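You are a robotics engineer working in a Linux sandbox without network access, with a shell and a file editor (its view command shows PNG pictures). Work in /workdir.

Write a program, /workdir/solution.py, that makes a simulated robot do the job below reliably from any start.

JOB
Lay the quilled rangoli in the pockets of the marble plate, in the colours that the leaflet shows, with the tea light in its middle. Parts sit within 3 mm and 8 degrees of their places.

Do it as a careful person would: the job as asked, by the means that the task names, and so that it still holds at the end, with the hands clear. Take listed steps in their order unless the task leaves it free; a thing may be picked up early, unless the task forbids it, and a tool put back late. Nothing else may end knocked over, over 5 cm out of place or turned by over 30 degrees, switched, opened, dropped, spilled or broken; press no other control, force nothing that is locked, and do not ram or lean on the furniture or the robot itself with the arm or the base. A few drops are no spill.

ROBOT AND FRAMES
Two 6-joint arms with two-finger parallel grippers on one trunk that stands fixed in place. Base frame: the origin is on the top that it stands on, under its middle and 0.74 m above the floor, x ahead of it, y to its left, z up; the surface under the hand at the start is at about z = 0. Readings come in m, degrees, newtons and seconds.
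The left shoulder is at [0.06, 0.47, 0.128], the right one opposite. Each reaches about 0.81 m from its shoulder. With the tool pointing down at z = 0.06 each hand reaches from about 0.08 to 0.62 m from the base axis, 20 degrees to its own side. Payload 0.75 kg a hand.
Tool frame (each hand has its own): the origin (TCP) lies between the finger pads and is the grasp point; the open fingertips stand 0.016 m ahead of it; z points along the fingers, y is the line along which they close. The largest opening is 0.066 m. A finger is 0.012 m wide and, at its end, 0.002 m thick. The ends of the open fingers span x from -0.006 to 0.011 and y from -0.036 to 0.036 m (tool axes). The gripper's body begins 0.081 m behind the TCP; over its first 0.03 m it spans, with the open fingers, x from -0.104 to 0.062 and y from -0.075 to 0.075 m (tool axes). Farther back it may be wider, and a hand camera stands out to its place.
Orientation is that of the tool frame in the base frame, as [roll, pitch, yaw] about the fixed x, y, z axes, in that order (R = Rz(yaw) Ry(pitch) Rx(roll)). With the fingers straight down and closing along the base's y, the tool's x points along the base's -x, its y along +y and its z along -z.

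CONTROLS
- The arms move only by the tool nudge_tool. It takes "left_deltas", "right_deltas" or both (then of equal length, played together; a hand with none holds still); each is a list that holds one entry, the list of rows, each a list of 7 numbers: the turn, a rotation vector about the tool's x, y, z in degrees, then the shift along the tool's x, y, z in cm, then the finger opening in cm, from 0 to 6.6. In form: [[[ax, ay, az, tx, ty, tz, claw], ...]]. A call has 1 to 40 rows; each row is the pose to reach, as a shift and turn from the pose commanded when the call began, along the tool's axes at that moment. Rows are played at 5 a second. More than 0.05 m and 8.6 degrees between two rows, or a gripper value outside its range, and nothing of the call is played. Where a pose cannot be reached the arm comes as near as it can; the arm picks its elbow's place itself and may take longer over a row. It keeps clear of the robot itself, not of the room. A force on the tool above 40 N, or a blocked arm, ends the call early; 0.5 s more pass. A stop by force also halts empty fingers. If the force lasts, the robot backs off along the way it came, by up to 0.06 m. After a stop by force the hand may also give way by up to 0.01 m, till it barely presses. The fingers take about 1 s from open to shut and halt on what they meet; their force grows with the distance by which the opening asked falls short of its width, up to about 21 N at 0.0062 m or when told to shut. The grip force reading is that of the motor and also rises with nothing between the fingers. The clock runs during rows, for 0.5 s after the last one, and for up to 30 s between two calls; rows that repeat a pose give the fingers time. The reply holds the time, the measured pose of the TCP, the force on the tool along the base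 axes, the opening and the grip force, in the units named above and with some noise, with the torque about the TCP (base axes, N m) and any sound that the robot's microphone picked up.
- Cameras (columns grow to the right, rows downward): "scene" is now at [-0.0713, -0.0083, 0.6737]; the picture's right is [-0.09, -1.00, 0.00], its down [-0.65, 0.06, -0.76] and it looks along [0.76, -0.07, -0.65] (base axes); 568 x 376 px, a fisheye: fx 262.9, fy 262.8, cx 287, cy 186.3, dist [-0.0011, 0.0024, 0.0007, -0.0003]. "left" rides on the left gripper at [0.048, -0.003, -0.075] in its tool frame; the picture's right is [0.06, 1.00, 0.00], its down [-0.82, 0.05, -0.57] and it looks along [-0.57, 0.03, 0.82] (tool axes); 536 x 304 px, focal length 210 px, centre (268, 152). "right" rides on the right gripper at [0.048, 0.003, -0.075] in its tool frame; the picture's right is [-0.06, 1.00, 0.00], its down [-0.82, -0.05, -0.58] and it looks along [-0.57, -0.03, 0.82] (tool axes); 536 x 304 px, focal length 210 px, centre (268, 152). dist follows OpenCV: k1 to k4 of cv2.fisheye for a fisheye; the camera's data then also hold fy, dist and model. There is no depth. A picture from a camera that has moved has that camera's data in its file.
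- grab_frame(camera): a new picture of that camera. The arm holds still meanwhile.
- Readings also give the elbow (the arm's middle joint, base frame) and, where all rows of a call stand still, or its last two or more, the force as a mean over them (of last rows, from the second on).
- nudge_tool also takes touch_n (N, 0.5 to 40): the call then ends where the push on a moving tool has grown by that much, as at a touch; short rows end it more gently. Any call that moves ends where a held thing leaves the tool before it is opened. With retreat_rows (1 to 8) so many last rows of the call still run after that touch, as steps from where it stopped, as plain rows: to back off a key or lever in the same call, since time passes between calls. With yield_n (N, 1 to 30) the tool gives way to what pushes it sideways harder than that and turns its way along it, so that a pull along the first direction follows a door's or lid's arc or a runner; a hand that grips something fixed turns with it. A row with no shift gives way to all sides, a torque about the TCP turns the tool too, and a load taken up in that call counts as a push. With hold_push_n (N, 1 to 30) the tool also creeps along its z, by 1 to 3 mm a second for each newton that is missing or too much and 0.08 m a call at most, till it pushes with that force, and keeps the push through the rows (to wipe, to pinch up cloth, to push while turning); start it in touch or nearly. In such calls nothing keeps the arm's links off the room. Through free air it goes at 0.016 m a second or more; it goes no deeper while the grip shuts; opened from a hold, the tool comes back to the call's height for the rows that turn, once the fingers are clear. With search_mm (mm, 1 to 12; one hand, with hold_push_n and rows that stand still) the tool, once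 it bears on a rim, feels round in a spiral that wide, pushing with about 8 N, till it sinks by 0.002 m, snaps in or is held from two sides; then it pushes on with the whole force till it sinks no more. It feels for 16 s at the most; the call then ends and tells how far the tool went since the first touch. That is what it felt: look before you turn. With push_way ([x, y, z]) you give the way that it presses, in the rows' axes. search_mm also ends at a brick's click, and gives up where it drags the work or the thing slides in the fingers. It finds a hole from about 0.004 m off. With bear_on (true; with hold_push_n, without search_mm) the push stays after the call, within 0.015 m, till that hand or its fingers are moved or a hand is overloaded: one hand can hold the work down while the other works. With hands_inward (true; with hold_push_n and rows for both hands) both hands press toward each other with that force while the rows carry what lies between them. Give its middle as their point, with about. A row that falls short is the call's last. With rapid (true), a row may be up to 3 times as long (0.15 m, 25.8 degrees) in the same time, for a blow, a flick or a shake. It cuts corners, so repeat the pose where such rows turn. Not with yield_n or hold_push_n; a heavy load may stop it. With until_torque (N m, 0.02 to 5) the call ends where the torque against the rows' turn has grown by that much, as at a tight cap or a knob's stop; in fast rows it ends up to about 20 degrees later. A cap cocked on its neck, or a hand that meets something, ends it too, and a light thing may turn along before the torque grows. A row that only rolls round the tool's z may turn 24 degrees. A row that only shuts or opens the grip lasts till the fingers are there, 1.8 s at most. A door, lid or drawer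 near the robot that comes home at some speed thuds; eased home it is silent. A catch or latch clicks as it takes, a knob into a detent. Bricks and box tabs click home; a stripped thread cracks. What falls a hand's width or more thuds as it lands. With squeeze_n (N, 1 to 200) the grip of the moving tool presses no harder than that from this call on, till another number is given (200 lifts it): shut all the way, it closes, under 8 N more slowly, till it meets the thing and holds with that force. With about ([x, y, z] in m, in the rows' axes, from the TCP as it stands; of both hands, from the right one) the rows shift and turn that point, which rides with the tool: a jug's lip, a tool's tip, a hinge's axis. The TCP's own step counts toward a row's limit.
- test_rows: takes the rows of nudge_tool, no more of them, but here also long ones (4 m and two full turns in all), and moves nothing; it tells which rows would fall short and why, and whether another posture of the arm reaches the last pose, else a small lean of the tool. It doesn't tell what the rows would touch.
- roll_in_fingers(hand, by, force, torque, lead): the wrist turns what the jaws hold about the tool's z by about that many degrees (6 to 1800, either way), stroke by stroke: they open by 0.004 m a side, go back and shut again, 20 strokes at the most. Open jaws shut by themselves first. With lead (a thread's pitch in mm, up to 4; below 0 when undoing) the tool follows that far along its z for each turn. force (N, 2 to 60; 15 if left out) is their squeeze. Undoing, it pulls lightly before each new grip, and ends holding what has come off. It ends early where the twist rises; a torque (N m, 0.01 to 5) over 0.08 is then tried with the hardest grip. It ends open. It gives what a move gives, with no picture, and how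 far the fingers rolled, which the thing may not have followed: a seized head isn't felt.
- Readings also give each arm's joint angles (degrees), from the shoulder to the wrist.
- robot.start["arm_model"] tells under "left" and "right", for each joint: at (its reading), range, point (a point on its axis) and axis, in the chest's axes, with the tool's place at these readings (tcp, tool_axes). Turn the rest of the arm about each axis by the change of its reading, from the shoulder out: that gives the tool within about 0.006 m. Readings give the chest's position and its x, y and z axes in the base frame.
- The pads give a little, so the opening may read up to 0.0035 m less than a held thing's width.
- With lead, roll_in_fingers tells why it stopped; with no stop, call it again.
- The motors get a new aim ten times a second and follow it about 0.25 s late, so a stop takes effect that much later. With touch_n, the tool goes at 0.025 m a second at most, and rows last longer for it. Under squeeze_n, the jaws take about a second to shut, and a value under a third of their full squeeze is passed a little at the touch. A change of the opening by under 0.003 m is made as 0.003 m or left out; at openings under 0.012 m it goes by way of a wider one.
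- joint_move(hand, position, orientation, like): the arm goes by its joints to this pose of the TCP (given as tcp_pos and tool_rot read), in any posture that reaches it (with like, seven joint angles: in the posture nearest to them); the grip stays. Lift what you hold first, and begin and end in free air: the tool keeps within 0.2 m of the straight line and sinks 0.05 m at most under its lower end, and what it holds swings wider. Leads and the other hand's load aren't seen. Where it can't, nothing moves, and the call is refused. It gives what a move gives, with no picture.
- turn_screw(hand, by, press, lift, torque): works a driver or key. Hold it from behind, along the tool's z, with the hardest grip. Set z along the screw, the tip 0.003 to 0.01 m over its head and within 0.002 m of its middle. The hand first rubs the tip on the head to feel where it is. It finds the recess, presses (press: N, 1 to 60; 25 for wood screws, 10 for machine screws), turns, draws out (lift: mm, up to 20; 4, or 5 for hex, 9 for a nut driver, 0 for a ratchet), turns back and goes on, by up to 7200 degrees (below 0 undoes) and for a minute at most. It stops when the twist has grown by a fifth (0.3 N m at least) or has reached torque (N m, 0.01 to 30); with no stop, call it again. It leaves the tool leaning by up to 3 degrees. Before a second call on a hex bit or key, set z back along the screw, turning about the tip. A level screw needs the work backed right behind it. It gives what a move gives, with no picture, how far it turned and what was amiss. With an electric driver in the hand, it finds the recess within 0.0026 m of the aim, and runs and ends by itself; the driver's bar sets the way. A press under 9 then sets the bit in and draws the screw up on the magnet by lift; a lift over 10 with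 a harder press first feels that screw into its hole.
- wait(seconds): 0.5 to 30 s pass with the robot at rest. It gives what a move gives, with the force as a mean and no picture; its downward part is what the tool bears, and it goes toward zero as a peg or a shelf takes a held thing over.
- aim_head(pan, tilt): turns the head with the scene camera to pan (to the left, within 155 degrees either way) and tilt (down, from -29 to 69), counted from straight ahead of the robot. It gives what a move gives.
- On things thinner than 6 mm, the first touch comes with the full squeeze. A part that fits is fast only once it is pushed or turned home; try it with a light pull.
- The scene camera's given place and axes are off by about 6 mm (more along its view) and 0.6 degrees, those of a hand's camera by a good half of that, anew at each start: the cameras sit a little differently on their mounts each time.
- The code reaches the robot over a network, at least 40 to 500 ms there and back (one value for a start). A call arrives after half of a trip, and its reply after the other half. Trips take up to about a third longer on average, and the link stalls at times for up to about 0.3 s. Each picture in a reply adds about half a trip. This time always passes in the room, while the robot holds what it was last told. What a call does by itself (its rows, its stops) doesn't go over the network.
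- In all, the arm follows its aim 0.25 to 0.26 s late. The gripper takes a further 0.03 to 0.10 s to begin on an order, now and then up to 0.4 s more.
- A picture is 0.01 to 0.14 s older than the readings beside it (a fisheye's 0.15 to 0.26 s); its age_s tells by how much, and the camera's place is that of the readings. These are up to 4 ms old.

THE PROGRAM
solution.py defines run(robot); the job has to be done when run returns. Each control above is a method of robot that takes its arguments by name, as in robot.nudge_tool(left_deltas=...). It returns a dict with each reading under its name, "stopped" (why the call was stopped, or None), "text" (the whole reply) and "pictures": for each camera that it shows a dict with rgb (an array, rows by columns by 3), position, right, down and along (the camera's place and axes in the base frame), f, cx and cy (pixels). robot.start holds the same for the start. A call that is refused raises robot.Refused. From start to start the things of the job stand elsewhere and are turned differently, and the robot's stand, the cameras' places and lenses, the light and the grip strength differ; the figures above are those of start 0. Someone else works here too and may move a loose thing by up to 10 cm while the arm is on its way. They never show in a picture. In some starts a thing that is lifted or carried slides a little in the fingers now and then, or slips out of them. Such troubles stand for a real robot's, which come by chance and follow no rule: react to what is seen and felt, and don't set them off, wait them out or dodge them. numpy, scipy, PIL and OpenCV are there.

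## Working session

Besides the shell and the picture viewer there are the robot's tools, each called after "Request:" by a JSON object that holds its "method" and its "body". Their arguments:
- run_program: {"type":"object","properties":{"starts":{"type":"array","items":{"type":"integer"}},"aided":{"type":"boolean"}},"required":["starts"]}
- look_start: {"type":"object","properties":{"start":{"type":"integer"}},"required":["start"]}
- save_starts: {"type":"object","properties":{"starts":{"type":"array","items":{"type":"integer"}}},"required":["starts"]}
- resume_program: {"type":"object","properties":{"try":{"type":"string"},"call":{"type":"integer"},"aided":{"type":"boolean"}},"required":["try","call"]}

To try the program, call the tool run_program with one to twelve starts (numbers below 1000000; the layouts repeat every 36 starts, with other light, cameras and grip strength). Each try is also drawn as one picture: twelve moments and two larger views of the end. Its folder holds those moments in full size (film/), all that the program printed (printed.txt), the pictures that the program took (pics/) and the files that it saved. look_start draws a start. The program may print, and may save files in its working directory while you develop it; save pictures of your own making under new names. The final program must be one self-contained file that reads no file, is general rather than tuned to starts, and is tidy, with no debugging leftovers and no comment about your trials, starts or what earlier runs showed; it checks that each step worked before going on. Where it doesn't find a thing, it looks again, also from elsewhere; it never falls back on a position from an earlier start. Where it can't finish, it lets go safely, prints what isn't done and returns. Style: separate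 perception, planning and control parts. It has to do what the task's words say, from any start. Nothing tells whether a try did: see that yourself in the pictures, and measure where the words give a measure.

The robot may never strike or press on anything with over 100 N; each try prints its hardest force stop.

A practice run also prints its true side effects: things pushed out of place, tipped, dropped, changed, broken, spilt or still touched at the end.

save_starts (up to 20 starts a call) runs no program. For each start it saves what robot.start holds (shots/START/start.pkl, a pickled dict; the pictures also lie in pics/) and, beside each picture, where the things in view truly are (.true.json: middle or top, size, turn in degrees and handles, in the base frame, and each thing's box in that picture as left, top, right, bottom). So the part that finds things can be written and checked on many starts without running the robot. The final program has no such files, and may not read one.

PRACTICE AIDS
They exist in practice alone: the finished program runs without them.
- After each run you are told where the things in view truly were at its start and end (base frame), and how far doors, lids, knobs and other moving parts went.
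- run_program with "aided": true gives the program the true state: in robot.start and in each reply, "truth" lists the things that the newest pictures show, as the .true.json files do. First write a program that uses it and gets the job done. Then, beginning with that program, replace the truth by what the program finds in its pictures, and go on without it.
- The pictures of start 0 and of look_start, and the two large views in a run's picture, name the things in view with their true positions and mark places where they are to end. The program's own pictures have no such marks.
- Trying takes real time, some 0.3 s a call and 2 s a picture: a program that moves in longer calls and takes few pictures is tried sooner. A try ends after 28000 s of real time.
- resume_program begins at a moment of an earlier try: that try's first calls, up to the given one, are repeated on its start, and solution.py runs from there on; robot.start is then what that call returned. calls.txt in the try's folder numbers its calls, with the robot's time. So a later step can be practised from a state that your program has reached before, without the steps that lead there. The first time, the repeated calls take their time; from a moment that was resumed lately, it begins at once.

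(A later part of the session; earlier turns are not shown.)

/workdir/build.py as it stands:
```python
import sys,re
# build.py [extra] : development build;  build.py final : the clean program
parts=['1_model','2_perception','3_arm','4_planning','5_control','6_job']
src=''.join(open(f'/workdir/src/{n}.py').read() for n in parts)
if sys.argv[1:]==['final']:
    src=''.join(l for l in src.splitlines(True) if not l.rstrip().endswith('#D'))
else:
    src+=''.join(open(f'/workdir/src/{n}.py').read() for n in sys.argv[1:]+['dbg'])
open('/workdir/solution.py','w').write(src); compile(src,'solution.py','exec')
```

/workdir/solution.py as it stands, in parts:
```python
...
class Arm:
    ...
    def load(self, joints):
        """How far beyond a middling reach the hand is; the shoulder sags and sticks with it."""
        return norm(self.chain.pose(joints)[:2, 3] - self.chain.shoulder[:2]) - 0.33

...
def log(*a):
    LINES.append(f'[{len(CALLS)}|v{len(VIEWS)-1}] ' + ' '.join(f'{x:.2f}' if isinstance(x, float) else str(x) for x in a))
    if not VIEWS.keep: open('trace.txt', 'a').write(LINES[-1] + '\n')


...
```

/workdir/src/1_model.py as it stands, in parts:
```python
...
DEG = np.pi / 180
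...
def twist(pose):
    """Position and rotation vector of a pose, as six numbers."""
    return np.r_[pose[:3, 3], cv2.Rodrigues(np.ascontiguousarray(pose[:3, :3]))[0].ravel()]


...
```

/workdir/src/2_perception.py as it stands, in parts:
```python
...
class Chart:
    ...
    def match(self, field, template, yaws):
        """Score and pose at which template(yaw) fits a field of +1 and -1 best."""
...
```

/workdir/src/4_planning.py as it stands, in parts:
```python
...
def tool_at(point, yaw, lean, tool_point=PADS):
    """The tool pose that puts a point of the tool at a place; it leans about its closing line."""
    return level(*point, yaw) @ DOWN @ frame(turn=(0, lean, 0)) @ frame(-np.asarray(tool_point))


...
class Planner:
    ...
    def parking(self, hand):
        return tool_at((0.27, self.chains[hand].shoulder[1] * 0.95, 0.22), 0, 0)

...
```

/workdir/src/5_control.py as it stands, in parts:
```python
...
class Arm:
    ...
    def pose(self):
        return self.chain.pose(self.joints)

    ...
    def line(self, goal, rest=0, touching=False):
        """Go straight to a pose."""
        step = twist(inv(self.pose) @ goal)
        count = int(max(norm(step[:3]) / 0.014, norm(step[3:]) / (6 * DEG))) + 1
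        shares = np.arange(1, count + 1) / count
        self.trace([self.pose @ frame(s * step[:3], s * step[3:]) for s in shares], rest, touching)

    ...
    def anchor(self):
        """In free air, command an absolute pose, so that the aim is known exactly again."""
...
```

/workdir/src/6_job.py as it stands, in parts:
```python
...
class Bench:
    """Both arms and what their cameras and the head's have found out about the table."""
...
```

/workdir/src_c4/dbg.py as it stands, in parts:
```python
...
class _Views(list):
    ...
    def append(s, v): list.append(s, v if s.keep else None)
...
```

```bash
cd /workdir; python3 summ.py 017 | sed 's/\( look\)\{4,\}/ looks/g'; tail -45 runs/017_start33/trace.txt | cut -c1-220
```

```text
## runs/017_start14
 ov0.88 calib 0.50 ov0.88 | v25 hol>0r c7 L-21 insp(0.90,0.78) g55 p1 t0.5 | v29 pin>2l c0 g26 p1o1o1o1o1 t0.2 | v33 pin>3r c3 L-8 g26 p1o0 face0.5308905 t0.9 ov0.89 | v38 pin>1l c1 RELAY room4 ov0.89 | v40 pin>1l c9 RELAY room3 room3 g42 ov0.89 | v43 pin>1l c2 RELAY g42 | v45 pin>1l c1 L-8 g26 p-1 t0.4 | v49 ora>4l c1 g26 p0 t0.9 | v53 ora>5l c7 L-21 g26 p3o3o3o3o3o3 p3o3o3o3o3o3 t0.4 | v58 ora>6r c10 L21 g26 p4o1 t0.4 | v62 gre>9l c0 g18 p1 t0.9 | v66 gre>7l c1 g18 p2o1 t1.1 | v70 gre>8l c1 g18 p0 t0.4 | v74 gre>11r c1 L-8 insp(0.88,0.69) g18 p1 t1.1 | v78 gre>10r c2 L-8 insp(0.90,0.76) g18 p2o3o1o-0 t1.9 ov0.90 | v83 gre>12r c14 L27 RELAY room12 room12 g18 | v85 gre>12l c2 L-8 g18 held(0.2,-0.2,-3.5,0,-0,-0) p2o0 t0.2 | v89 blu>14l c0 g22 p5o1 t1.5 | v93 blu>13l c2 L8 insp(0.74,1.00) g22 p1 t0.3 | v97 blu>15r c1 g22 p-0 face0.25251064 UNSEEN | v101 blu>15l c0 room8 | v102 blu>15l c0 g22 p2o2o1 t0.6 | v106 yel>16l c0 g22 p5o5o0 t0.6 | v110 yel>18r c3 L-15 g22 p3o-0 face0.4588974 t4.2!! g22 | v114 yel>18r c3 L-15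 g22 held(-0.1,-0.2,-0.0,0,0,-4) p4o4o1 face0.40819514 t5.1!! g22 | v118 yel>18r c3 L-15 g22 held(1.2,-0.1,0.0,0,-0,-4) p-1 face0.50634223 t4.5!! g22 | v122 yel>18r c3 L-15 g22 p3o-0 t2.5 | v126 yel>17r c5 L-15 g22 p4o-0 face0.4445255 t4.7!! g22 | v130 yel>17r c5 L-15 g22 p1 face0.49842805 t5.3!! g22 | v134 yel>17r c5 L-15 g22 p1 face0.48665422 t4.8!! g22 | v138 yel>17r c5 L-15 g22 p5o2o1 face0.4518419 t6.2!! g22 | v142 yel>17r c5 L-15 g22 p4o4o4o4o4o5 p4o4o4o1 face0.44572842 t4.8!! g22 | v147 yel>17r c5 L-15 g22 p5o5o5o-0 face0.5089995 t3.1 | v151 tea>19r c7 L-21 g37 p3o2o2o1 t0.4 REVIEW min 0.7 nan 1 argmin 17
## runs/017_start23
 ov0.86 calib 0.60 ov0.86 | v25 hol>0r c2 L8 g55 p1o1o1o2o2o2 t0.5 | v29 pin>1l c0 g25 p1 t0.5 | v33 pin>3r c1 g25 held(-0.2,-0.1,-0.1,0,-0,5) p0 t0.5 ov0.87 | v38 pin>2l c1 RELAY g42 | v40 pin>2l c0 g26 p0 t0.3 | v44 ora>4l c1 g26 p-0 t0.5 | v48 ora>5r c1 g25 p1 t0.3 | v52 ora>6r c2 g25 p-0 t0.2 | v56 gre>8l c0 g18 p3o2o-1 t1.2 | v60 gre>7l c0 g18 p3o3o-1 t1.4 | v64 gre>12l c1 g18 p-0 t0.7 | v68 gre>10r c0 g18 p1 LAIDTILT6 t5.5!! g18 | v72 gre>10r c0 g18 p-0 t0.8 | v76 gre>9r c0 g18 p-0 t0.3 | v80 gre>11r c0 g18 p4o-0 t0.6 | v84 blu>14l c0 g22 p0 t0.8 | v88 blu>15r c0 g22 p1 t0.4 | v92 blu>13l c0 insp(0.73,1.00) insp(0.72,1.00) g22 p1o1o1o1o1o1 t1.4 | v96 yel>16l c0 g22 p1 t0.5 | v100 yel>17r c0 g22 p-0 t0.8 | v104 yel>18r c1 L-8 g22 p-1 t0.7 | v108 tea>19r c1 L-8 g37 p3o0 t1.7 REVIEW min 0.7 nan 2 argmin 12
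## runs/017_start30
 ov0.87 calib 0.36 ov0.87 | v25 hol>0r c2 L-15 g55 p4o4o3o2o2o2 t0.6 | v29 pin>1l c2 L8 g26 p3o4o0 t0.5 | v33 pin>2l c9 L-27 g25 p-0 t0.2 | v37 pin>3r c1 g25 p0 t0.2 | v41 ora>4l c1 g26 p1o1 t1.0 | v45 ora>5r c1 L8 g25 p1 t1.6 | v49 ora>6r c2 L8 g25 p1 t0.8 | v53 gre>8l c0 g18 p-0 t0.4 | v57 gre>9l c0 g18 p1 t1.2 | v61 gre>12l c4 L-15 g18 p-0 t1.0 | v65 gre>10r c0 g18 p-0 t1.5 | v69 gre>11r c0 room7 | v70 gre>11r c8 room7 room7 g18 | v72 gre>11r c0 g18 p2o2o2o2o2o2 t0.5 | v76 gre>7r c13 L27 g18 p-0 t1.9 | v80 blu>14l c0 g22 p-1 t0.9 | v84 blu>13l c2 L-15 g22 p-1 t1.4 | v88 blu>15r c0 g22 p-0 face0.49621236 t1.2 | v92 yel>16l c0 g22 p-0 t0.8 | v96 yel>17r c0 g22 p0 t1.4 | v100 yel>18r c1 L-8 room11 room11 g22 p1 t2.9 | v104 tea>19r c2 L-15 g37 p3o1 t0.3 REVIEW min 0.6 nan 1 argmin 12
## runs/017_start32
 ov0.87 calib 0.71 ov0.87 | v25 hol>0r c0 room9 | v26 hol>0r c2 L-15 insp(0.89,0.77) insp(0.94,0.71) g55 STOPPED stopped in row 4 (right hand): the held thing left the tool; the commanded pose is now the measured one INTERRUPTED stopped in row 4 (right hand): the held thing left the tool; the commanded pose is now the measured one 31.80 [ 411.38 -397.7    82.2 ] | v28 hol>0r c0 room7 | v29 hol>0r c2 L-15 insp(0.88,0.77) insp(0.94,0.72) g55 p5o2o1o1o1o1 t0.5 | v33 pin>2l c1 L-8 g25 p-0 face0.48569766 t0.4 | v37 pin>1r c0 g25 p0 t0.2 ov0.88 | v42 pin>3l c1 RELAY g25 | v44 pin>3r c1 g25 p-1 t0.4 | v48 ora>4r c0 g25 p0 t1.2 | v52 ora>6r c1 g25 p0 t0.8 | v56 ora>5r c3 L-15 g25 held(-1.7,0.0,0.0,-0,0,1) p1 t0.7 | v60 gre>8l c0 g18 p1o-0 t0.7 | v64 gre>9l c1 L-8 g18 p0 t0.8 | v68 gre>7r c0 g18 p4o2o2o1 t0.4 | v72 gre>10r c0 g18 held(-0.2,0.2,-3.1,0,0,-2) p1 t1.1 | v76 gre>11r c5 L15 g18 p1o1o1o1o1o1 plate(80,0.75,-0.39,-0.08) t1.1 ov0.90 | v81 gre>12l c1 RELAY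 g18 | v83 gre>12r c1 g18 p2o1 LAIDTILT8 t7.5!! g18 | v87 gre>12r c1 g18 p-0 t1.2 | v91 blu>15r c0 g22 held(-0.8,-0.4,-2.6,0,0,2) p1 t1.6 | v95 blu>14l c0 insp(0.73,1.00) g22 p0 face0.3754952 UNSEEN | v99 blu>14r c0 insp(0.72,0.91) room8 | v100 blu>14r c0 insp(0.74,0.97) g22 INHANDTILT3 p4o3o3o1 t1.2 g22 | v104 blu>14r c0 insp(0.74,0.86) room6 | v105 blu>14r c0 insp(0.71,0.95) g22 INHANDTILT12 p2o1 t4.0!! g22 | v109 blu>14r c0 insp(0.74,0.94) room7 | v110 blu>14r c0 insp(0.73,0.92) insp(0.74,0.91) g22 p6o6o4o3o2o2 t1.1 ov0.91 | v115 blu>13l c1 RELAY insp(0.74,0.95) g22 | v117 blu>13r c1 L-8 g22 p1 face0.44854775 t0.8 | v121 yel>16l c1 L-8 room11 g22 p-0 face0.53559303 t2.2 | v125 yel>17r c0 g22 p0 t0.6 | v129 yel>18r c0 g22 p1 t0.3 | v133 tea>19r c0 g37 p2o1 t0.9 REVIEW min 0.8 nan 0 argmin 9
## runs/017_start33
 ov0.86 calib 0.58 ov0.86 | v25 hol>0r c1 L-8 room11 g55 p-0 t5.5!! g55 | v29 hol>0r c1 L-8 room9 | v30 hol>0r c1 L-8 g55 p0 t0.5 | v34 pin>2l c0 g25 held(0.3,-0.0,-0.1,0,-0,-8) p0 t0.2 | v38 pin>1l c0 g25 p3o-0 t0.3 | v42 pin>3r c2 g25 held(-0.1,0.3,-0.1,0,-0,-7) p4o0 t0.5 | v46 ora>4l c1 g25 p4o0 t0.8 | v50 ora>6r c1 g25 p-1 t0.2 | v54 ora>5r c1 g25 p1 t0.4 | v58 gre>8l c0 g18 p-0 t0.2 | v62 gre>9l c0 g18 p-1 t0.3 | v66 gre>11r c0 g18 p-1 t0.4 | v70 gre>10r c0 g18 p-0 t0.8 | v74 gre>12r c3 g18 held(0.0,-0.1,-2.8,0,-0,1) p-0 t0.5 ov0.88 | v79 gre>7l c4 L15 RELAY g58 ov0.89 | v82 gre>7l c4 L15 RELAY g58 ov0.89 | v85 gre>7l c4 L15 RELAY insp(0.00,0.00) looks ov0.89 | v92 gre>7l c4 L15 RELAY insp(0.00,0.00) looks | v141 blu>14l c0 insp(0.00,0.00) look look look | v145 blu>14l c0 insp(0.00,0.00) look look look | v149 blu>15r c0 g22 p-0 t0.4 looks STOPPED stopped in row 3 (left hand): the force on the tool passed its limit at 55 N (the readings are from after the stop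); the commanded pose is now INTERRUPTED stopped in row 3 (left hand): the force on the tool passed its limit at 55 N (the readings are from after the stop); the commanded pose is STOPPED stopped in row 22 (left hand): the arm was blocked (forearm on something outside); the commanded pose is now the measured one STOPPED stopped in row 3 (left hand): the arm was blocked; the commanded pose is now the measured one STOPPED stopped in row 4 (left hand): the arm was blocked; the commanded pose is now the measured one STOPPED stopped in row 3 (left hand): the arm was blocked (hand on something outside); the commanded pose is now the measured one STOPPED stopped in row 28 (left hand): the arm was blocked (hand on something outside); the commanded pose is now the measured one STOPPED stopped in row 20 (left hand): the arm was blocked (forearm on something outside); the commanded pose is now the measured one
## runs/017_start5
 ov0.83 calib 1.22 ov0.83 | v25 hol>0r c0 g55 p2o2o2o-0 t0.5 | v29 pin>2l c1 g26 p0 t0.9 | v33 pin>3l c10 L-27 g25 p0 t0.2 | v37 pin>1r c1 L-8 g26 p-1 t0.1 | v41 ora>4l c1 g26 p1 t1.0 | v45 ora>6r c0 g26 p0 t0.5 | v49 ora>5r c1 g26 p-1 t0.5 | v53 gre>8l c0 g18 p1 t0.5 | v57 gre>7l c1 g18 p4o1o-0 t0.8 | v61 gre>9l c3 L8 g18 p-1 t0.8 | v65 gre>10r c0 g18 p-0 t0.5 | v69 gre>11r c1 g18 p1 t0.8 | v73 gre>12r c1 L-8 g18 p1 t1.3 | v77 blu>14l c0 g22 p4o1 t0.8 | v81 blu>13l c3 L-8 g22 p4o5o3o5o4o3 p1o0 face0.46298218 t1.1 | v86 blu>15r c0 g22 p4o-0 t0.7 | v90 yel>16l c0 g22 p4o4o-0 t1.2 | v94 yel>17r c0 g22 p0 t0.9 | v98 yel>18r c1 g22 p1 t1.2 | v102 tea>19r c0 g37 p3o1 t1.6 REVIEW min 0.8 nan 1 argmin 11
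[538|v147] looked (np.float64(0.3774463727438736), np.float64(0.35923576828758585))
[541|v148] looked (np.float64(0.47744637274387364), np.float64(0.35923576828758585))
[544|v149] looked (np.float64(0.2774463727438736), np.float64(0.35923576828758585))
[544|v149] == blue coil [ 217.9  -307.54    2.  ] pocket 15 right 0.01 0.00 
[547|v150] inspect blue coil 0.90 63 0.98 0.64 [ 222.31 -308.19    4.      0.04   -0.01    0.  ]
[547|v150] room 27.41
[549|v151] inspect blue coil 0.87 61 0.95 0.85 [ 221.92 -308.16    3.94    0.04   -0.03    0.  ]
[549|v151] room 27.41
[550|v151]     settle [ 0.1  -0.01 -0.68]
[551|v151]     settle [ 0.35 -0.07  1.06]
[552|v151]     settle [-0.34 -0.47 -0.63]
[553|v151] grip 21.80 [ 0.71  0.1   1.13 -0.01 -0.03  0.06]
[557|v152]   face 0.8551236 [ 0.03 -0.64 -0.14 -0.08 -0.12 -0.84]
[557|v152]   face 0.8644378 [-0.04 -0.08 -0.01 -0.01  0.01  0.28]
[557|v152] held [-0.03 -0.69 -0.01 -0.01  0.01 -0.56] y -0.32 w 21.80
[557|v152] inhand 1 [0.035, 0.05] est 35.08 [-7.12  3.07]
[557|v152] plate 94 1.00 -0.01 [ 0.48 -0.6   0.32 -0.   -0.    0.02]
[558|v152]   down [ 0.73 -0.19 11.41  0.01  0.06 -0.02]
[559|v152]   trim [ 0.52  0.2   8.72  0.01  0.05 -0.03]
[560|v152]   trim [ 0.35 -0.31  6.52  0.01  0.05 -0.03]
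[561|v152]   trim [-0.62 -0.34  4.33 -0.26 -0.03 -0.03]
[562|v152]   press [-0.63  0.26 -0.07 -0.26 -0.03 -0.14] [0. 0.]
[566|v153] plate 149 0.97 -0.05 [-0.12 -0.2  -0.01 -0.04 -0.02  0.05]
[566|v153] laid 0 [0.009, 0.024] est 9.00 [-7.96  2.96]
[566|v153]   face 0.7390479 [-0.28  0.55 -0.95 -0.1  -0.42  0.51]
[566|v153] CHECK blue coil [-0.38  0.57 -0.95 -0.1  -0.42 -0.  ] dip [ 0.1  -0.46] tilt 0.43
[569|v154] looked (0.26, np.float64(-0.54))
[571|v155] looked (0.44, np.float64(-0.44))
[573|v156] looked (0.34, np.float64(-0.36))
[575|v157] looked (0.22, np.float64(-0.3))
[577|v158] looked (0.16, np.float64(-0.14))
[579|v159] looked (0.13, np.float64(-0.04))
[581|v160] looked (0.28, np.float64(-0.04))
[583|v161] looked (0.42, np.float64(-0.15))
[585|v162] looked (0.5, np.float64(-0.36))
[587|v163] looked (0.38, np.float64(-0.64))
[589|v164] looked (0.16, np.float64(-0.64))
[591|v164] STOPPED stopped in row 3 (left hand): the force on the tool passed its limit at 55 N (the readings are from after the stop); the commanded pose is now the measured one
[591|v164] INTERRUPTED stopped in row 3 (left hand): the force on the tool passed its limit at 55 N (the readings are from after the stop); the commanded pose is now the measured one 65.50 [-59.7  730.59  32.06]
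[644|v164] STOPPED stopped in row 22 (left hand): the arm was blocked (forearm on something outside); the commanded pose is now the measured one
[676|v164] STOPPED stopped in row 3 (left hand): the arm was blocked; the commanded pose is now the measured one
[683|v164] STOPPED stopped in row 4 (left hand): the arm was blocked; the commanded pose is now the measured one
[691|v164] STOPPED stopped in row 3 (left hand): the arm was blocked (hand on something outside); the commanded pose is now the measured one
[729|v164] STOPPED stopped in row 28 (left hand): the arm was blocked (hand on something outside); the commanded pose is now the measured one
[744|v164] STOPPED stopped in row 20 (left hand): the arm was blocked (forearm on something outside); the commanded pose is now the measured one
```

```bash
cd /workdir; grep "|v79\]\||v8[0-7]\]" runs/017_start33/trace.txt | cut -c1-170; cat > t42.py <<'EOF'
import pickle,sys
exec(open('solution.py').read())
start,calls=pickle.load(open(f'runs/{sys.argv[1]}/log.pkl','rb'))
for i in range(int(sys.argv[2]),int(sys.argv[3])):
    n,k,r=calls[i]
    if n in('nudge_tool','joint_move') and not isinstance(r,str):
        h='left' if 'left_deltas' in k or k.get('hand')=='left' else 'right'
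        txt=r['text'].split('\n')[0][:170]
        print(i,n[:5],h[0],len(k.get(h+'_deltas',[[]])[0]),np.array(r[h+'_tcp_pos'])*1e3,np.round(r[h+'_joint angles']),txt)
EOF
python3 t42.py 017_start33 345 385
```

```text
[375|v79] overview 0.88 [300.  57.  14.   0.   0.  -2.]
[375|v79] == green leaf [190.16 513.62   2.  ] pocket 7 left 3.84 15.00 relay
[377|v80] inspect green leaf 0.92 88 1.00 -0.43 [188.87 515.16  -0.09   0.08   0.06  81.09]
[377|v80] room 30.84
[379|v81] inspect green leaf 0.91 88 1.00 -0.37 [188.93 515.24  -0.16   0.11   0.09  81.01]
[379|v81] room 31.84
[380|v81]     settle [ 8.86 -4.61 55.78]
[381|v81]     settle [ 8.76 -4.61 55.68]
[382|v81]     settle [ 8.66 -4.61 67.58]
[383|v81]     settle [ 8.56 -4.61 67.48]
[383|v81] grip 57.80 [  8.6   -3.22 -67.55   0.21  -0.93  -1.03]
[388|v82] overview 0.89 [300.  57.  14.   0.   0.  -2.]
[388|v82] == green leaf [188.93 515.24  -0.16] pocket 7 left 4.06 15.00 relay
[390|v83] inspect green leaf 0.88 88 1.00 -0.70 [189.15 515.29  -0.02  -0.05  -0.    81.16]
[390|v83] room 37.90
[392|v84] inspect green leaf 0.85 88 1.00 -1.04 [189.09 515.4   -0.09  -0.03   0.02  81.47]
[392|v84] room 32.76
[393|v84]     settle [-38.52 -25.44  69.16]
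[394|v84]     settle [-33.99 -39.11  72.05]
[395|v84]     settle [-10.38 -64.36  99.67]
[396|v84]     settle [ 44.99 -99.99 148.39]
[396|v84] grip 57.80 [ -18.9   -92.21 -158.69   20.75  -20.88   -5.91]
[401|v85] overview 0.89 [300.  57.  14.   0.   0.  -2.]
[401|v85] == green leaf [189.09 515.4   -0.09] pocket 7 left 3.98 15.00 relay
[403|v86] inspect green leaf 0.00 0 0.00 0.00 [159.09 485.4    4.     0.     0.     0.  ]
[405|v87] looked (np.float64(0.22909341689590593), np.float64(0.515395867517428))
345 nudge r 1 [208.2  20.3  30. ] [74. 37.  0. 72. -1. 70. 43.] time_s: 703.9
346 nudge r 2 [207.8  18.1  40.5] [74. 37.  0. 71. -1. 73. 43.] time_s: 705.1
347 nudge r 6 [178.5   2.6  56. ] [76. 31.  0. 78. -1. 71. 45.] time_s: 707.1
349 nudge r 2 [178.1   0.4  78.4] [76. 29.  0. 77. -1. 75. 46.] time_s: 709.9
350 nudge r 14 [ 225.8 -221.3   84.9] [ 56.  -4.   0. 124.  -0.  60. -45.] time_s: 713.8
352 nudge r 6 [ 224.  -225.5   45.4] [ 56.  -0.   0. 128.  -1.  52. -41.] time_s: 716.9
354 nudge r 4 [ 226.2 -227.2   37.5] [ 56.   0.   0. 129.  -1.  51. -41.] time_s: 719.4
355 nudge r 4 [ 226.  -226.4   27. ] [ 56.   2.   0. 130.  -1.  48. -41.] time_s: 721.1
356 nudge r 1 [ 225.3 -226.5   26. ] [ 56.   2.   0. 130.  -1.  48. -41.] time_s: 722.7
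357 nudge r 4 [ 223.1 -229.7   78.9] [ 56.  -5.   0. 126.  -1.  60. -41.] time_s: 724.4
358 nudge r 15 [358.4  15.9  88.3] [ 59.  50.   0.  37.  -1.  92. -92.] time_s: 728.2
359 nudge r 6 [359.1  17.7  55. ] [ 59.  51.   0.  42.  -1.  86. -92.] time_s: 730.2
361 nudge r 4 [357.4  16.6  44.1] [ 59.  52.   0.  43.  -1.  86. -91.] time_s: 734.1
362 nudge r 4 [358.   16.   39.5] [ 59.  52.   0.  44.  -1.  85. -91.] time_s: 735.8
363 nudge r 4 [358.   16.   39.9] [ 59.  52.   0.  44.  -1.  85. -91.] time_s: 737.5
364 nudge r 4 [358.   16.6  38.8] [ 59.  52.   0.  44.  -1.  84. -90.] time_s: 739.1
365 nudge r 4 [358.2  16.2  33.3] [ 59.  52.   0.  45.  -1.  83. -90.] time_s: 740.8
366 nudge r 1 [359.2  15.6  33.3] [ 59.  52.   0.  45.  -1.  83. -90.] time_s: 742.4
367 nudge r 2 [357.9  14.2  45.7] [ 59.  51.   0.  44.  -1.  85. -90.] time_s: 743.8
368 nudge r 6 [387.4  -5.2  59.5] [ 55.  51.   0.  42.  -1.  88. -94.] time_s: 745.8
370 nudge r 2 [387.3  -5.5  73.2] [ 55.  51.   0.  39.  -1.  91. -94.] time_s: 748.4
371 nudge r 25 [ 277.4 -442.9  239.6] [  8. -26.   0. 113.  -1.  93.   5.] time_s: 754.5
375 nudge l 11 [193.3 518.7  97.9] [ -9. -24.   0. 142.  -8.  79. -18.] time_s: 764.5
377 nudge l 7 [193.  519.   95.7] [ -9. -24.   0. 142.  -8.  79. -18.] time_s: 766.4
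379 nudge l 8 [192.6 519.3  94.9] [ -9. -24.   0. 142.  -8.  79. -19.] time_s: 768.7
380 nudge l 8 [192.5 519.3  94.8] [ -9. -24.   0. 142.  -8.  79. -19.] time_s: 769.8
381 nudge l 8 [192.4 519.3  94.7] [ -9. -24.   0. 142.  -8.  79. -19.] time_s: 770.8
382 nudge l 8 [192.3 519.3  94.6] [ -9. -24.   0. 142.  -8.  79. -19.] time_s: 771.8
383 nudge l 2 [201.9 528.4  92.4] [-10. -22.   0. 141. -10.  77. -19.] time_s: 773.1
384 nudge l 8 [380.5 561.8 108.8] [ -5.   2.   0. 113. -19.  71.   0.] time_s: 775.6
```

```bash
cd /workdir; python3 - <<'EOF'
import pickle,re
start,calls=pickle.load(open('runs/017_start33/log.pkl','rb'))
print(calls[380][2].keys()); print(calls[380][2]['text'][:1500]); print(calls[380][1])
import collections,glob
C=collections.Counter()
for d in sorted(glob.glob('runs/01[57]*')):
    start,calls=pickle.load(open(d+'/log.pkl','rb'))
    for i,(n,k,r) in enumerate(calls):
        if n in('nudge_tool','joint_move'):
            if isinstance(r,str): C[(d,r[:80])]+=1; continue
            for l in r['text'].split('\n'):
                if not re.match(r'(time_s|left_|right_|chest|head pan)',l): C[(d[-11:],re.sub(r'[\d.]+','#',l)[:150])]+=1
for k,v in C.items(): print(v,k)
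EOF
python3 t42.py 017_start33 385 412
```

```text
dict_keys(['stopped', 'text', 'time_s', 'left_tcp_pos', 'left_tool_rot', 'left_ft_force', 'left_ft_torque', 'left_grip_width', 'left_gripper_force', 'left_joint angles', 'left_elbow', 'left hand out of reach, approached as far as the arm can', 'right_tcp_pos', 'right_tool_rot', 'right_ft_force', 'right_ft_torque', 'right_grip_width', 'right_gripper_force', 'right_joint angles', 'right_elbow', "left joints allow a turn about the tool's z of", 'chest position', 'chest axes', 'head pan, tilt', 'truth', 'pictures'])
time_s: 769.8
left_tcp_pos: [0.1925, 0.5193, 0.0948]
left_tool_rot: [178.4, -18.6, 167.7]
left_ft_force: [-0.3, -0.3, 2.7]
left_ft_torque: [-0.01, 0.09, 0.02]
left_grip_width: 0.0578
left_gripper_force: 0.1
left_joint angles: [-8.8, -24.2, 0.0, 142.4, -8.3, 78.8, -18.6]
left_elbow: [-0.008, 0.4589, 0.426]
left hand out of reach, approached as far as the arm can: row 1 (row 1: the arm would meet the robot's body; short by 0.01 m and 1.0 degrees)
right_tcp_pos: [0.2762, -0.4436, 0.2385]
right_tool_rot: [-179.2, -0.1, -177.2]
right_ft_force: [1.5, 0.9, 0.1]
right_ft_torque: [0.04, -0.02, 0.02]
right_grip_width: 0.066
right_gripper_force: 0.0
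right_joint angles: [7.7, -26.7, 0.0, 113.7, -0.8, 93.1, 4.8]
right_elbow: [-0.021, -0.4808, 0.4229]
left joints allow a turn about the tool's z of: [0.0, -100.0]
chest position: [-0.0002, 0.0, 0.1279]
chest axes: [[1.0, 0.0, 0.0], [0.0, 1.0, 0.0], [0.0, 0.0, 1.0]]
head pan, tilt: [0.0, 54.9]
{'left_deltas': [[[0.3151919575640202, 0.014216825634703657, 0.5139303974213815, 0.2802671188897953, -0.34611827141599605, 0.9161716847617385, np.float64(5.836)], [0.6585661531473747, 0.010207721184823375, 1.0229836787130087, 0.5542800232502744, -0.703038310264148, 1.8071328578687726, np.float64(5.836)], [1.032726635930499, -0.013390999585036688, 1.525265152339244, 0.8204317537629895, -1.0706976984897754, 2.671313041854715, np.float64(5.836)], [1.4405582218329718, -0.05797538927745801, 2.0184862076332153, 1.076801796601666, -1.4489353113396275, 3.507224181391908, np.float64(5.836)], [1.885268667558806, -0.12494977363867818, 2.4999299685144325, 1.3211345493818816, -1.8374954041730396, 4.313548256634971, np.float64(5.836)], [1.885268667558806, -0.12494977363867818, 2.4999299685144325, 1.3211345493818816, -1.8374954041730396, 4.313548256634971, np.float64(5.836)], [1.885268667558806, -0.12494977363867818, 2.4999299685144325, 1.3211345493818816, -1.8374954041730396, 4.313548256634971, np.float64(5.836)], [1.885268667558806, -0.12494977363867818, 2.4999299685144325, 1.3211345493818816, -1.8374954041730396, 4.313548256634971, np.float64(5.836)]]]}
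303 ('/015_start1', "left joints allow a turn about the tool's z of: [#, -#]")
353 ('/015_start1', "right joints allow a turn about the tool's z of: [#, -#]")
183 ('015_start11', "left joints allow a turn about the tool's z of: [#, -#]")
245 ('015_start11', "right joints allow a turn about the tool's z of: [#, -#]")
320 ('015_start16', "left joints allow a turn about the tool's z of: [#, -#]")
205 ('015_start16', "right joints allow a turn about the tool's z of: [#, -#]")
239 ('/015_start3', "left joints allow a turn about the tool's z of: [#, -#]")
298 ('/015_start3', "right joints allow a turn about the tool's z of: [#, -#]")
304 ('017_start14', "left joints allow a turn about the tool's z of: [#, -#]")
475 ('017_start14', "right joints allow a turn about the tool's z of: [#, -#]")
201 ('017_start23', "left joints allow a turn about the tool's z of: [#, -#]")
257 ('017_start23', "right joints allow a turn about the tool's z of: [#, -#]")
184 ('017_start30', "left joints allow a turn about the tool's z of: [#, -#]")
250 ('017_start30', "right joints allow a turn about the tool's z of: [#, -#]")
157 ('017_start32', "left joints allow a turn about the tool's z of: [#, -#]")
466 ('017_start32', "right joints allow a turn about the tool's z of: [#, -#]")
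1 ('017_start32', 'stopped in row # (right hand): the held thing left the tool; the commanded pose is now the measured one')
327 ('017_start33', "left joints allow a turn about the tool's z of: [#, -#]")
231 ('017_start33', "right joints allow a turn about the tool's z of: [#, -#]")
22 ('017_start33', "left hand out of reach, approached as far as the arm can: row # (row #: the arm would meet the robot's body; short by # m and # degrees)")
84 ('017_start33', 'left hand out of reach, approached as far as the arm can: row # (row #: joint # at its end (# is at the shoulder); short by # m and # degrees)')
8 ('017_start33', 'left hand out of reach, approached as far as the arm can: row # (row #: the arm is stretched; short by # m and # degrees)')
2 ('017_start33', "left hand out of reach, approached as far as the arm can: row # (row #: the arm can't take that pose from this posture; short by # m and # degrees)")
7 ('017_start33', "left joints allow a turn about the tool's z of: [#, #]")
154 ('017_start33', 'stops so far: #, the hardest at # N')
1 ('017_start33', 'stopped in row # (left hand): the force on the tool passed its limit at # N (the readings are from after the stop); the commanded pose is now the meas')
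75 ('017_start33', 'left hand out of reach, approached as far as the arm can: row # (row #: joint #, # at its end (# is at the shoulder); short by # m and # degrees)')
5 ('017_start33', 'the left forearm leant on something, up to # N')
101 ('017_start33', 'hardest press of base, trunk or arm so far: # N')
2 ('017_start33', 'stopped in row # (left hand): the arm was blocked (forearm on something outside); the commanded pose is now the measured one')
2 ('017_start33', 'stopped in row # (left hand): the arm was blocked; the commanded pose is now the measured one')
3 ('017_start33', 'the left wrist leant on something, up to # N')
2 ('017_start33', 'stopped in row # (left hand): the arm was blocked (hand on something outside); the commanded pose is now the measured one')
3 ('017_start33', 'left hand out of reach, approached as far as the arm can: row # (row #: joint #, #, # at its end (# is at the shoulder); short by # m and # degrees)')
202 ('/017_start5', "left joints allow a turn about the tool's z of: [#, -#]")
228 ('/017_start5', "right joints allow a turn about the tool's z of: [#, -#]")
388 nudge l 12 [176.5 516.1 116. ] [ -4. -30.   0. 142. -11.  85.  -8.] time_s: 782.4
390 nudge l 9 [146.6 501.5 109.1] [ -2. -37.   0. 148.  -8.  87. -10.] time_s: 785.8
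392 nudge l 9 [146.2 500.7 108.8] [ -2. -37.   0. 148.  -8.  87. -11.] time_s: 788.1
393 nudge l 9 [150.6 487.3 110.7] [ -1. -38.   0. 147.  -5.  87. -12.] time_s: 790.8
394 nudge l 11 [173.4 461.7 123.7] [  0. -38.   0. 144.   2.  85. -11.] time_s: 794.0
395 nudge l 12 [226.9 423.1 167.1] [ -4. -36.   0. 135.  17.  82. -11.] time_s: 797.3
396 nudge l 2 [228.9 424.6 154. ] [ -4. -36.   0. 138.  17.  79. -11.] time_s: 798.5
397 nudge l 5 [222.8 392.3  61.8] [-10. -25.   0. 155.  38.  59. -44.] time_s: 800.4
401 nudge l 9 [212.9 332.7  92.5] [-16. -10.   0. 160.  64.  77. -86.] time_s: 806.5
403 nudge l 20 [206.2 338.1  80.5] [-18.  -5.   0. 160.  62.  77. -92.] time_s: 808.6
405 nudge l 30 [206.1 338.2  80.4] [-18.  -5.   0. 160.  62.  77. -92.] time_s: 810.3
407 nudge l 33 [206.2 338.2  80.4] [-19.  -5.   0. 160.  62.  77. -92.] time_s: 812.0
409 nudge l 18 [206.2 338.3  80.3] [-19.  -5.   0. 160.  62.  77. -92.] time_s: 813.6
411 nudge l 24 [ 26.4 627.4 283.9] [-81. -18.   0. 107. -21. 125.   4.] time_s: 819.8
```

```bash
cd /workdir; cat > src/exp4.py <<'EOF'


def run(robot):
    import re, pickle
    bench = Bench(robot)
    arm = bench.arms['left']
    arm.line(bench.planner.parking('left')); arm.anchor()
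    origin = inv(arm.chain.pose(arm.aim))
    out = []
    for b in (0, 40, -45):
        for z in (0.0105, 0.08, 0.16):
            for lean in (0, 15, 27, -15):
                for yaw in (0, 20, 40, 65, 90, 130, -20, -40, -65):
                    if b and (z > 0.1 or lean < 0): continue
                    def at(r):
                        p = arm.chain.shoulder * [1, 1, 0] + [r * np.cos(b * DEG), r * np.sin(b * DEG), z]
                        return tool_at(p, (b + yaw) * DEG, lean * DEG)
                    rs = np.r_[0.27, np.arange(0.24, 0.07, -0.005)]
                    rows = []
                    for r in rs:
                        s = twist(origin @ at(r)); rows.append([*(s[3:] / DEG).tolist(), *(s[:3] * 100).tolist(), 5.8])
                    t = robot.test_rows(left_deltas=[rows])['text']
                    m = re.search(r'row (\d+): ([^;]*);', t)
                    if not out: print(t)
                    out.append((b, z, lean, yaw, rs[int(m.group(1)) - 1] if m else None, m.group(2) if m else t))
    pickle.dump(out, open('probe.pkl', 'wb'))
EOF
python3 build.py exp4
```

```text
(no output)
```

Request:
{"method": "run_program", "body": {"starts": [33], "aided": true}}

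```text
start 33: the program ran to its end; ended at 78 s after 218 calls; force stops 0; side effects: none; picture: runs/018_start33/film.png
truly, at the start (base frame, m): marble rangoli plate middle [0.284, 0.061, 0.007], turned -91.0 degrees; large quilled petal middle [0.276, 0.403, 0.012], turned -173.0 degrees; large quilled leaf middle [0.178, 0.518, 0.008], turned 82.0 degrees; large quilled coil middle [0.328, 0.363, 0.012], turned 91.0 degrees; large quilled petal middle [0.224, 0.259, 0.012], turned -93.0 degrees; large quilled leaf middle [0.396, 0.335, 0.012], turned -93.0 degrees; large quilled coil middle [0.327, 0.507, 0.008], turned 150.0 degrees; large quilled petal middle [0.224, 0.335, 0.012], turned -76.0 degrees; large quilled leaf middle [0.396, 0.411, 0.012], turned 83.0 degrees; large quilled coil middle [0.284, 0.284, 0.012], turned -9.0 degrees; large quilled petal middle [0.287, -0.157, 0.012], turned 98.0 degrees; large quilled leaf middle [0.225, -0.23, 0.012], turned -84.0 degrees; large quilled coil middle [0.277, -0.309, 0.012], turned -94.0 degrees; large quilled petal middle [0.23, -0.154, 0.012], turned 91.0 degrees; large quilled leaf middle [0.282, -0.233, 0.012], turned -92.0 degrees; large quilled coil middle [0.22, -0.306, 0.012], turned -100.0 degrees
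truly, at the end (base frame, m): marble rangoli plate middle [0.284, 0.061, 0.007], turned -91.0 degrees; large quilled petal middle [0.276, 0.403, 0.012], turned -173.0 degrees; large quilled leaf middle [0.178, 0.518, 0.008], turned 82.0 degrees; large quilled coil middle [0.328, 0.363, 0.012], turned 91.0 degrees; large quilled petal middle [0.224, 0.259, 0.012], turned -93.0 degrees; large quilled leaf middle [0.396, 0.335, 0.012], turned -93.0 degrees; large quilled coil middle [0.327, 0.507, 0.008], turned 150.0 degrees; large quilled petal middle [0.224, 0.335, 0.012], turned -76.0 degrees; large quilled leaf middle [0.396, 0.411, 0.012], turned 83.0 degrees; large quilled coil middle [0.284, 0.284, 0.012], turned -9.0 degrees; large quilled petal middle [0.287, -0.157, 0.012], turned 98.0 degrees; large quilled leaf middle [0.225, -0.23, 0.012], turned -84.0 degrees; large quilled coil middle [0.277, -0.309, 0.012], turned -94.0 degrees; large quilled petal middle [0.23, -0.154, 0.012], turned 91.0 degrees; large quilled leaf middle [0.282, -0.233, 0.012], turned -92.0 degrees; large quilled coil middle [0.22, -0.306, 0.012], turned -100.0 degrees
left hand would fall short: row 24, 25, 26, 27, 28, 29, 30, 31, 32, 33, 34, 35 (row 24: the arm would meet the robot's body; short by 0.005 m and 0.0 degrees; no clear posture reaches the last pose from here)
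cpu 4 calls 218 views 0 MB 66
```

```bash
cd /workdir && wc -l src/*.py && cat src/1_model.py
```

```text
  167 src/1_model.py
  467 src/2_perception.py
  115 src/3_arm.py
  230 src/4_planning.py
  149 src/5_control.py
  613 src/6_job.py
   49 src/dbg.py
   18 src/exp1.py
   31 src/exp2.py
   25 src/exp3.py
   26 src/exp4.py
 1890 total
"""Lay the quilled rangoli in the marble plate and set the tea light in its middle.

Sections: geometry, the things, perception, the arm's model, planning, control, the job.
Lengths are in metres and angles in radians; a pose is a 4 x 4 matrix in the base frame.
"""
from collections import namedtuple
from itertools import permutations, product

import cv2
import numpy as np
from numpy.linalg import inv, norm

MM = 0.001
DEG = np.pi / 180


# ------------------------------------------------------------------------------ geometry

def frame(position=(0, 0, 0), turn=(0, 0, 0)):
    """The pose with this position and rotation vector."""
    pose = np.eye(4)
    pose[:3, :3] = cv2.Rodrigues(np.array(turn, float))[0]
    pose[:3, 3] = position
    return pose


def level(x=0.0, y=0.0, z=0.0, yaw=0.0):
    return frame((x, y, z), (0, 0, yaw))


def twist(pose):
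    """Position and rotation vector of a pose, as six numbers."""
    return np.r_[pose[:3, 3], cv2.Rodrigues(np.ascontiguousarray(pose[:3, :3]))[0].ravel()]


def apply(pose, points):
    return np.asarray(points) @ pose[:3, :3].T + pose[:3, 3]


def yaw_of(pose):
    return np.arctan2(pose[1, 0], pose[0, 0])


def tilt_of(pose):
    return np.arccos(np.clip(pose[2, 2], -1, 1))


def wrap(angle, period=2 * np.pi):
    return (angle + period / 2) % period - period / 2


def apart(pose, other):
    """Distance between two poses as seen from above."""
    return norm(pose[:2, 3] - other[:2, 3])


def spread(across, up, tilt, yaw):
    """Covariance of a pose along its own axes, from standard deviations."""
    return np.diag(np.square([across, across, up, tilt, tilt, yaw]))


Outline = namedtuple("Outline", "points normals")


def outline(points, normals):
    return Outline(*(np.c_[a, np.zeros(len(a))] for a in (points, normals)))


def circle(radius, count):
    angles = (np.arange(count) + 0.5) * 2 * np.pi / count
    normals = np.c_[np.cos(angles), np.sin(angles)]
    return outline(radius * normals, normals)


def teardrop(radius, tip, count):
    """A round end about the origin, with straight sides that meet at x = -tip."""
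    end, side = np.pi - np.arccos(radius / tip), count // 4
    angles = np.linspace(-end, end, count - 2 * side)
    normals = np.c_[np.cos(angles), np.sin(angles)]
    line = np.linspace(radius * normals[-1], [-tip, 0], side + 2)[1:-1]
    return outline(np.vstack([radius * normals, line, line[::-1] * [1, -1]]),
                   np.vstack([normals, [normals[-1]] * side, [normals[0]] * side]))


def lens(half_length, half_width, count):
    radius = (half_length ** 2 + half_width ** 2) / (2 * half_width)
    end = np.arcsin(half_length / radius)
    angles = np.linspace(-end, end, count // 2 + 2)[1:-1]
    normals = np.c_[-np.sin(angles), np.cos(angles)]
    points = radius * normals - [0, radius - half_width]
    return outline(np.vstack([points, -points]), np.vstack([normals, -normals]))


# ---------------------------------------------------------------------------- the things

# A part's frame lies in its underside, where it is gripped, with x along its length.
# `period` is the turn after which it looks the same (0: round), `grip` the pads' height on it.
Shape = namedtuple("Shape", "outline height period grip")
PETAL = Shape(teardrop(13.5 * MM, 30.5 * MM, 96), 15 * MM, 2 * np.pi, 10.5 * MM)
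LEAF = Shape(lens(23 * MM, 9.4 * MM, 88), 15 * MM, np.pi, 10.5 * MM)
COIL = Shape(circle(11.5 * MM, 64), 15 * MM, 0, 10.5 * MM)
HOLDER = Shape(circle(28 * MM, 120), 17 * MM, 0, 11.5 * MM)
LIGHT = Shape(circle(19 * MM, 90), 18 * MM, 0, 13.5 * MM)
FLAME = np.vstack([circle(4 * MM, 12).points + [0, 0, 22 * MM], [0, 0, 18 * MM], [0, 0, 36 * MM]])

# `hue` is a range in degrees, `saturation` the least that the colour has.
Kind = namedtuple("Kind", "shape hue saturation")
KINDS = {
    "holder": Kind(HOLDER, (347, 372), 0.45),
    "pink petal": Kind(PETAL, (295, 347), 0.25),
    "orange petal": Kind(PETAL, (10, 34), 0.52),
    "green leaf": Kind(LEAF, (75, 132), 0.28),
    "blue coil": Kind(COIL, (200, 240), 0.36),
    "yellow coil": Kind(COIL, (42, 68), 0.5),
    "tea light": Kind(LIGHT, None, None),
}

PLATE_RADIUS = 125 * MM
PLATE_TOP = 14 * MM
POCKET_DEPTH = 5 * MM
RECESS_RADIUS, RECESS_DEPTH = 19.6 * MM, 8 * MM
TRAY_FLOOR, TRAY_RIM = 4 * MM, 12 * MM
LEAFLET_WIDTH, LEAFLET_HEIGHT, LEAFLET_LEAN = 0.42, 0.28, 21 * DEG


class Pocket:
    """A place of the design. The plate's frame lies in its top, x through a pink petal."""

    def __init__(self, kind, edge, radius=0.0, angle=0.0, depth=POCKET_DEPTH, top=0.0):
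        self.kind, self.edge, self.depth = kind, edge, depth
        self.mouth = level(z=top, yaw=angle * DEG) @ level(radius)
        self.seat = self.mouth @ level(z=-depth)


def leaflet_steps():
    """The pockets to fill, step by step in the leaflet's order."""
    petal = teardrop(14.1 * MM, 32.9 * MM, 36), 67 * MM
    leaf = lens(23.85 * MM, 10 * MM, 32), 90 * MM
    coil = circle(12.1 * MM, 24), 101 * MM
    return [
        [Pocket("holder", circle(28.6 * MM, 48))],
        [Pocket("pink petal", *petal, angle) for angle in (0, 120, 240)],
        [Pocket("orange petal", *petal, angle) for angle in (60, 180, 300)],
        [Pocket("green leaf", *leaf, angle) for angle in range(30, 360, 60)],
        [Pocket("blue coil", *coil, angle) for angle in (0, 120, 240)],
        [Pocket("yellow coil", *coil, angle) for angle in (60, 180, 300)],
        [Pocket("tea light", None, depth=RECESS_DEPTH, top=HOLDER.height - POCKET_DEPTH)],
    ]


STEPS = leaflet_steps()
POCKETS = [pocket for step in STEPS for pocket in step]
PLATE_RIM = circle(PLATE_RADIUS, 180)

# A loose part as seen: its pose, how well its outline matched (1 at best) and, once it has been
# seen from close by, the points around it where a finger cannot go down and the look of its top.
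Part = namedtuple("Part", "kind pose score crowd face", defaults=[None, None])


def turned_like(pose, other, shape):
    """Of the poses in which a shape looks the same, the one that is turned most like another."""
    turn = yaw_of(inv(pose) @ other)
    return pose @ level(yaw=turn - (wrap(turn, shape.period) if shape.period else 0))


def on_plate(pose, plate):
    return apart(pose, plate) < PLATE_RADIUS
```

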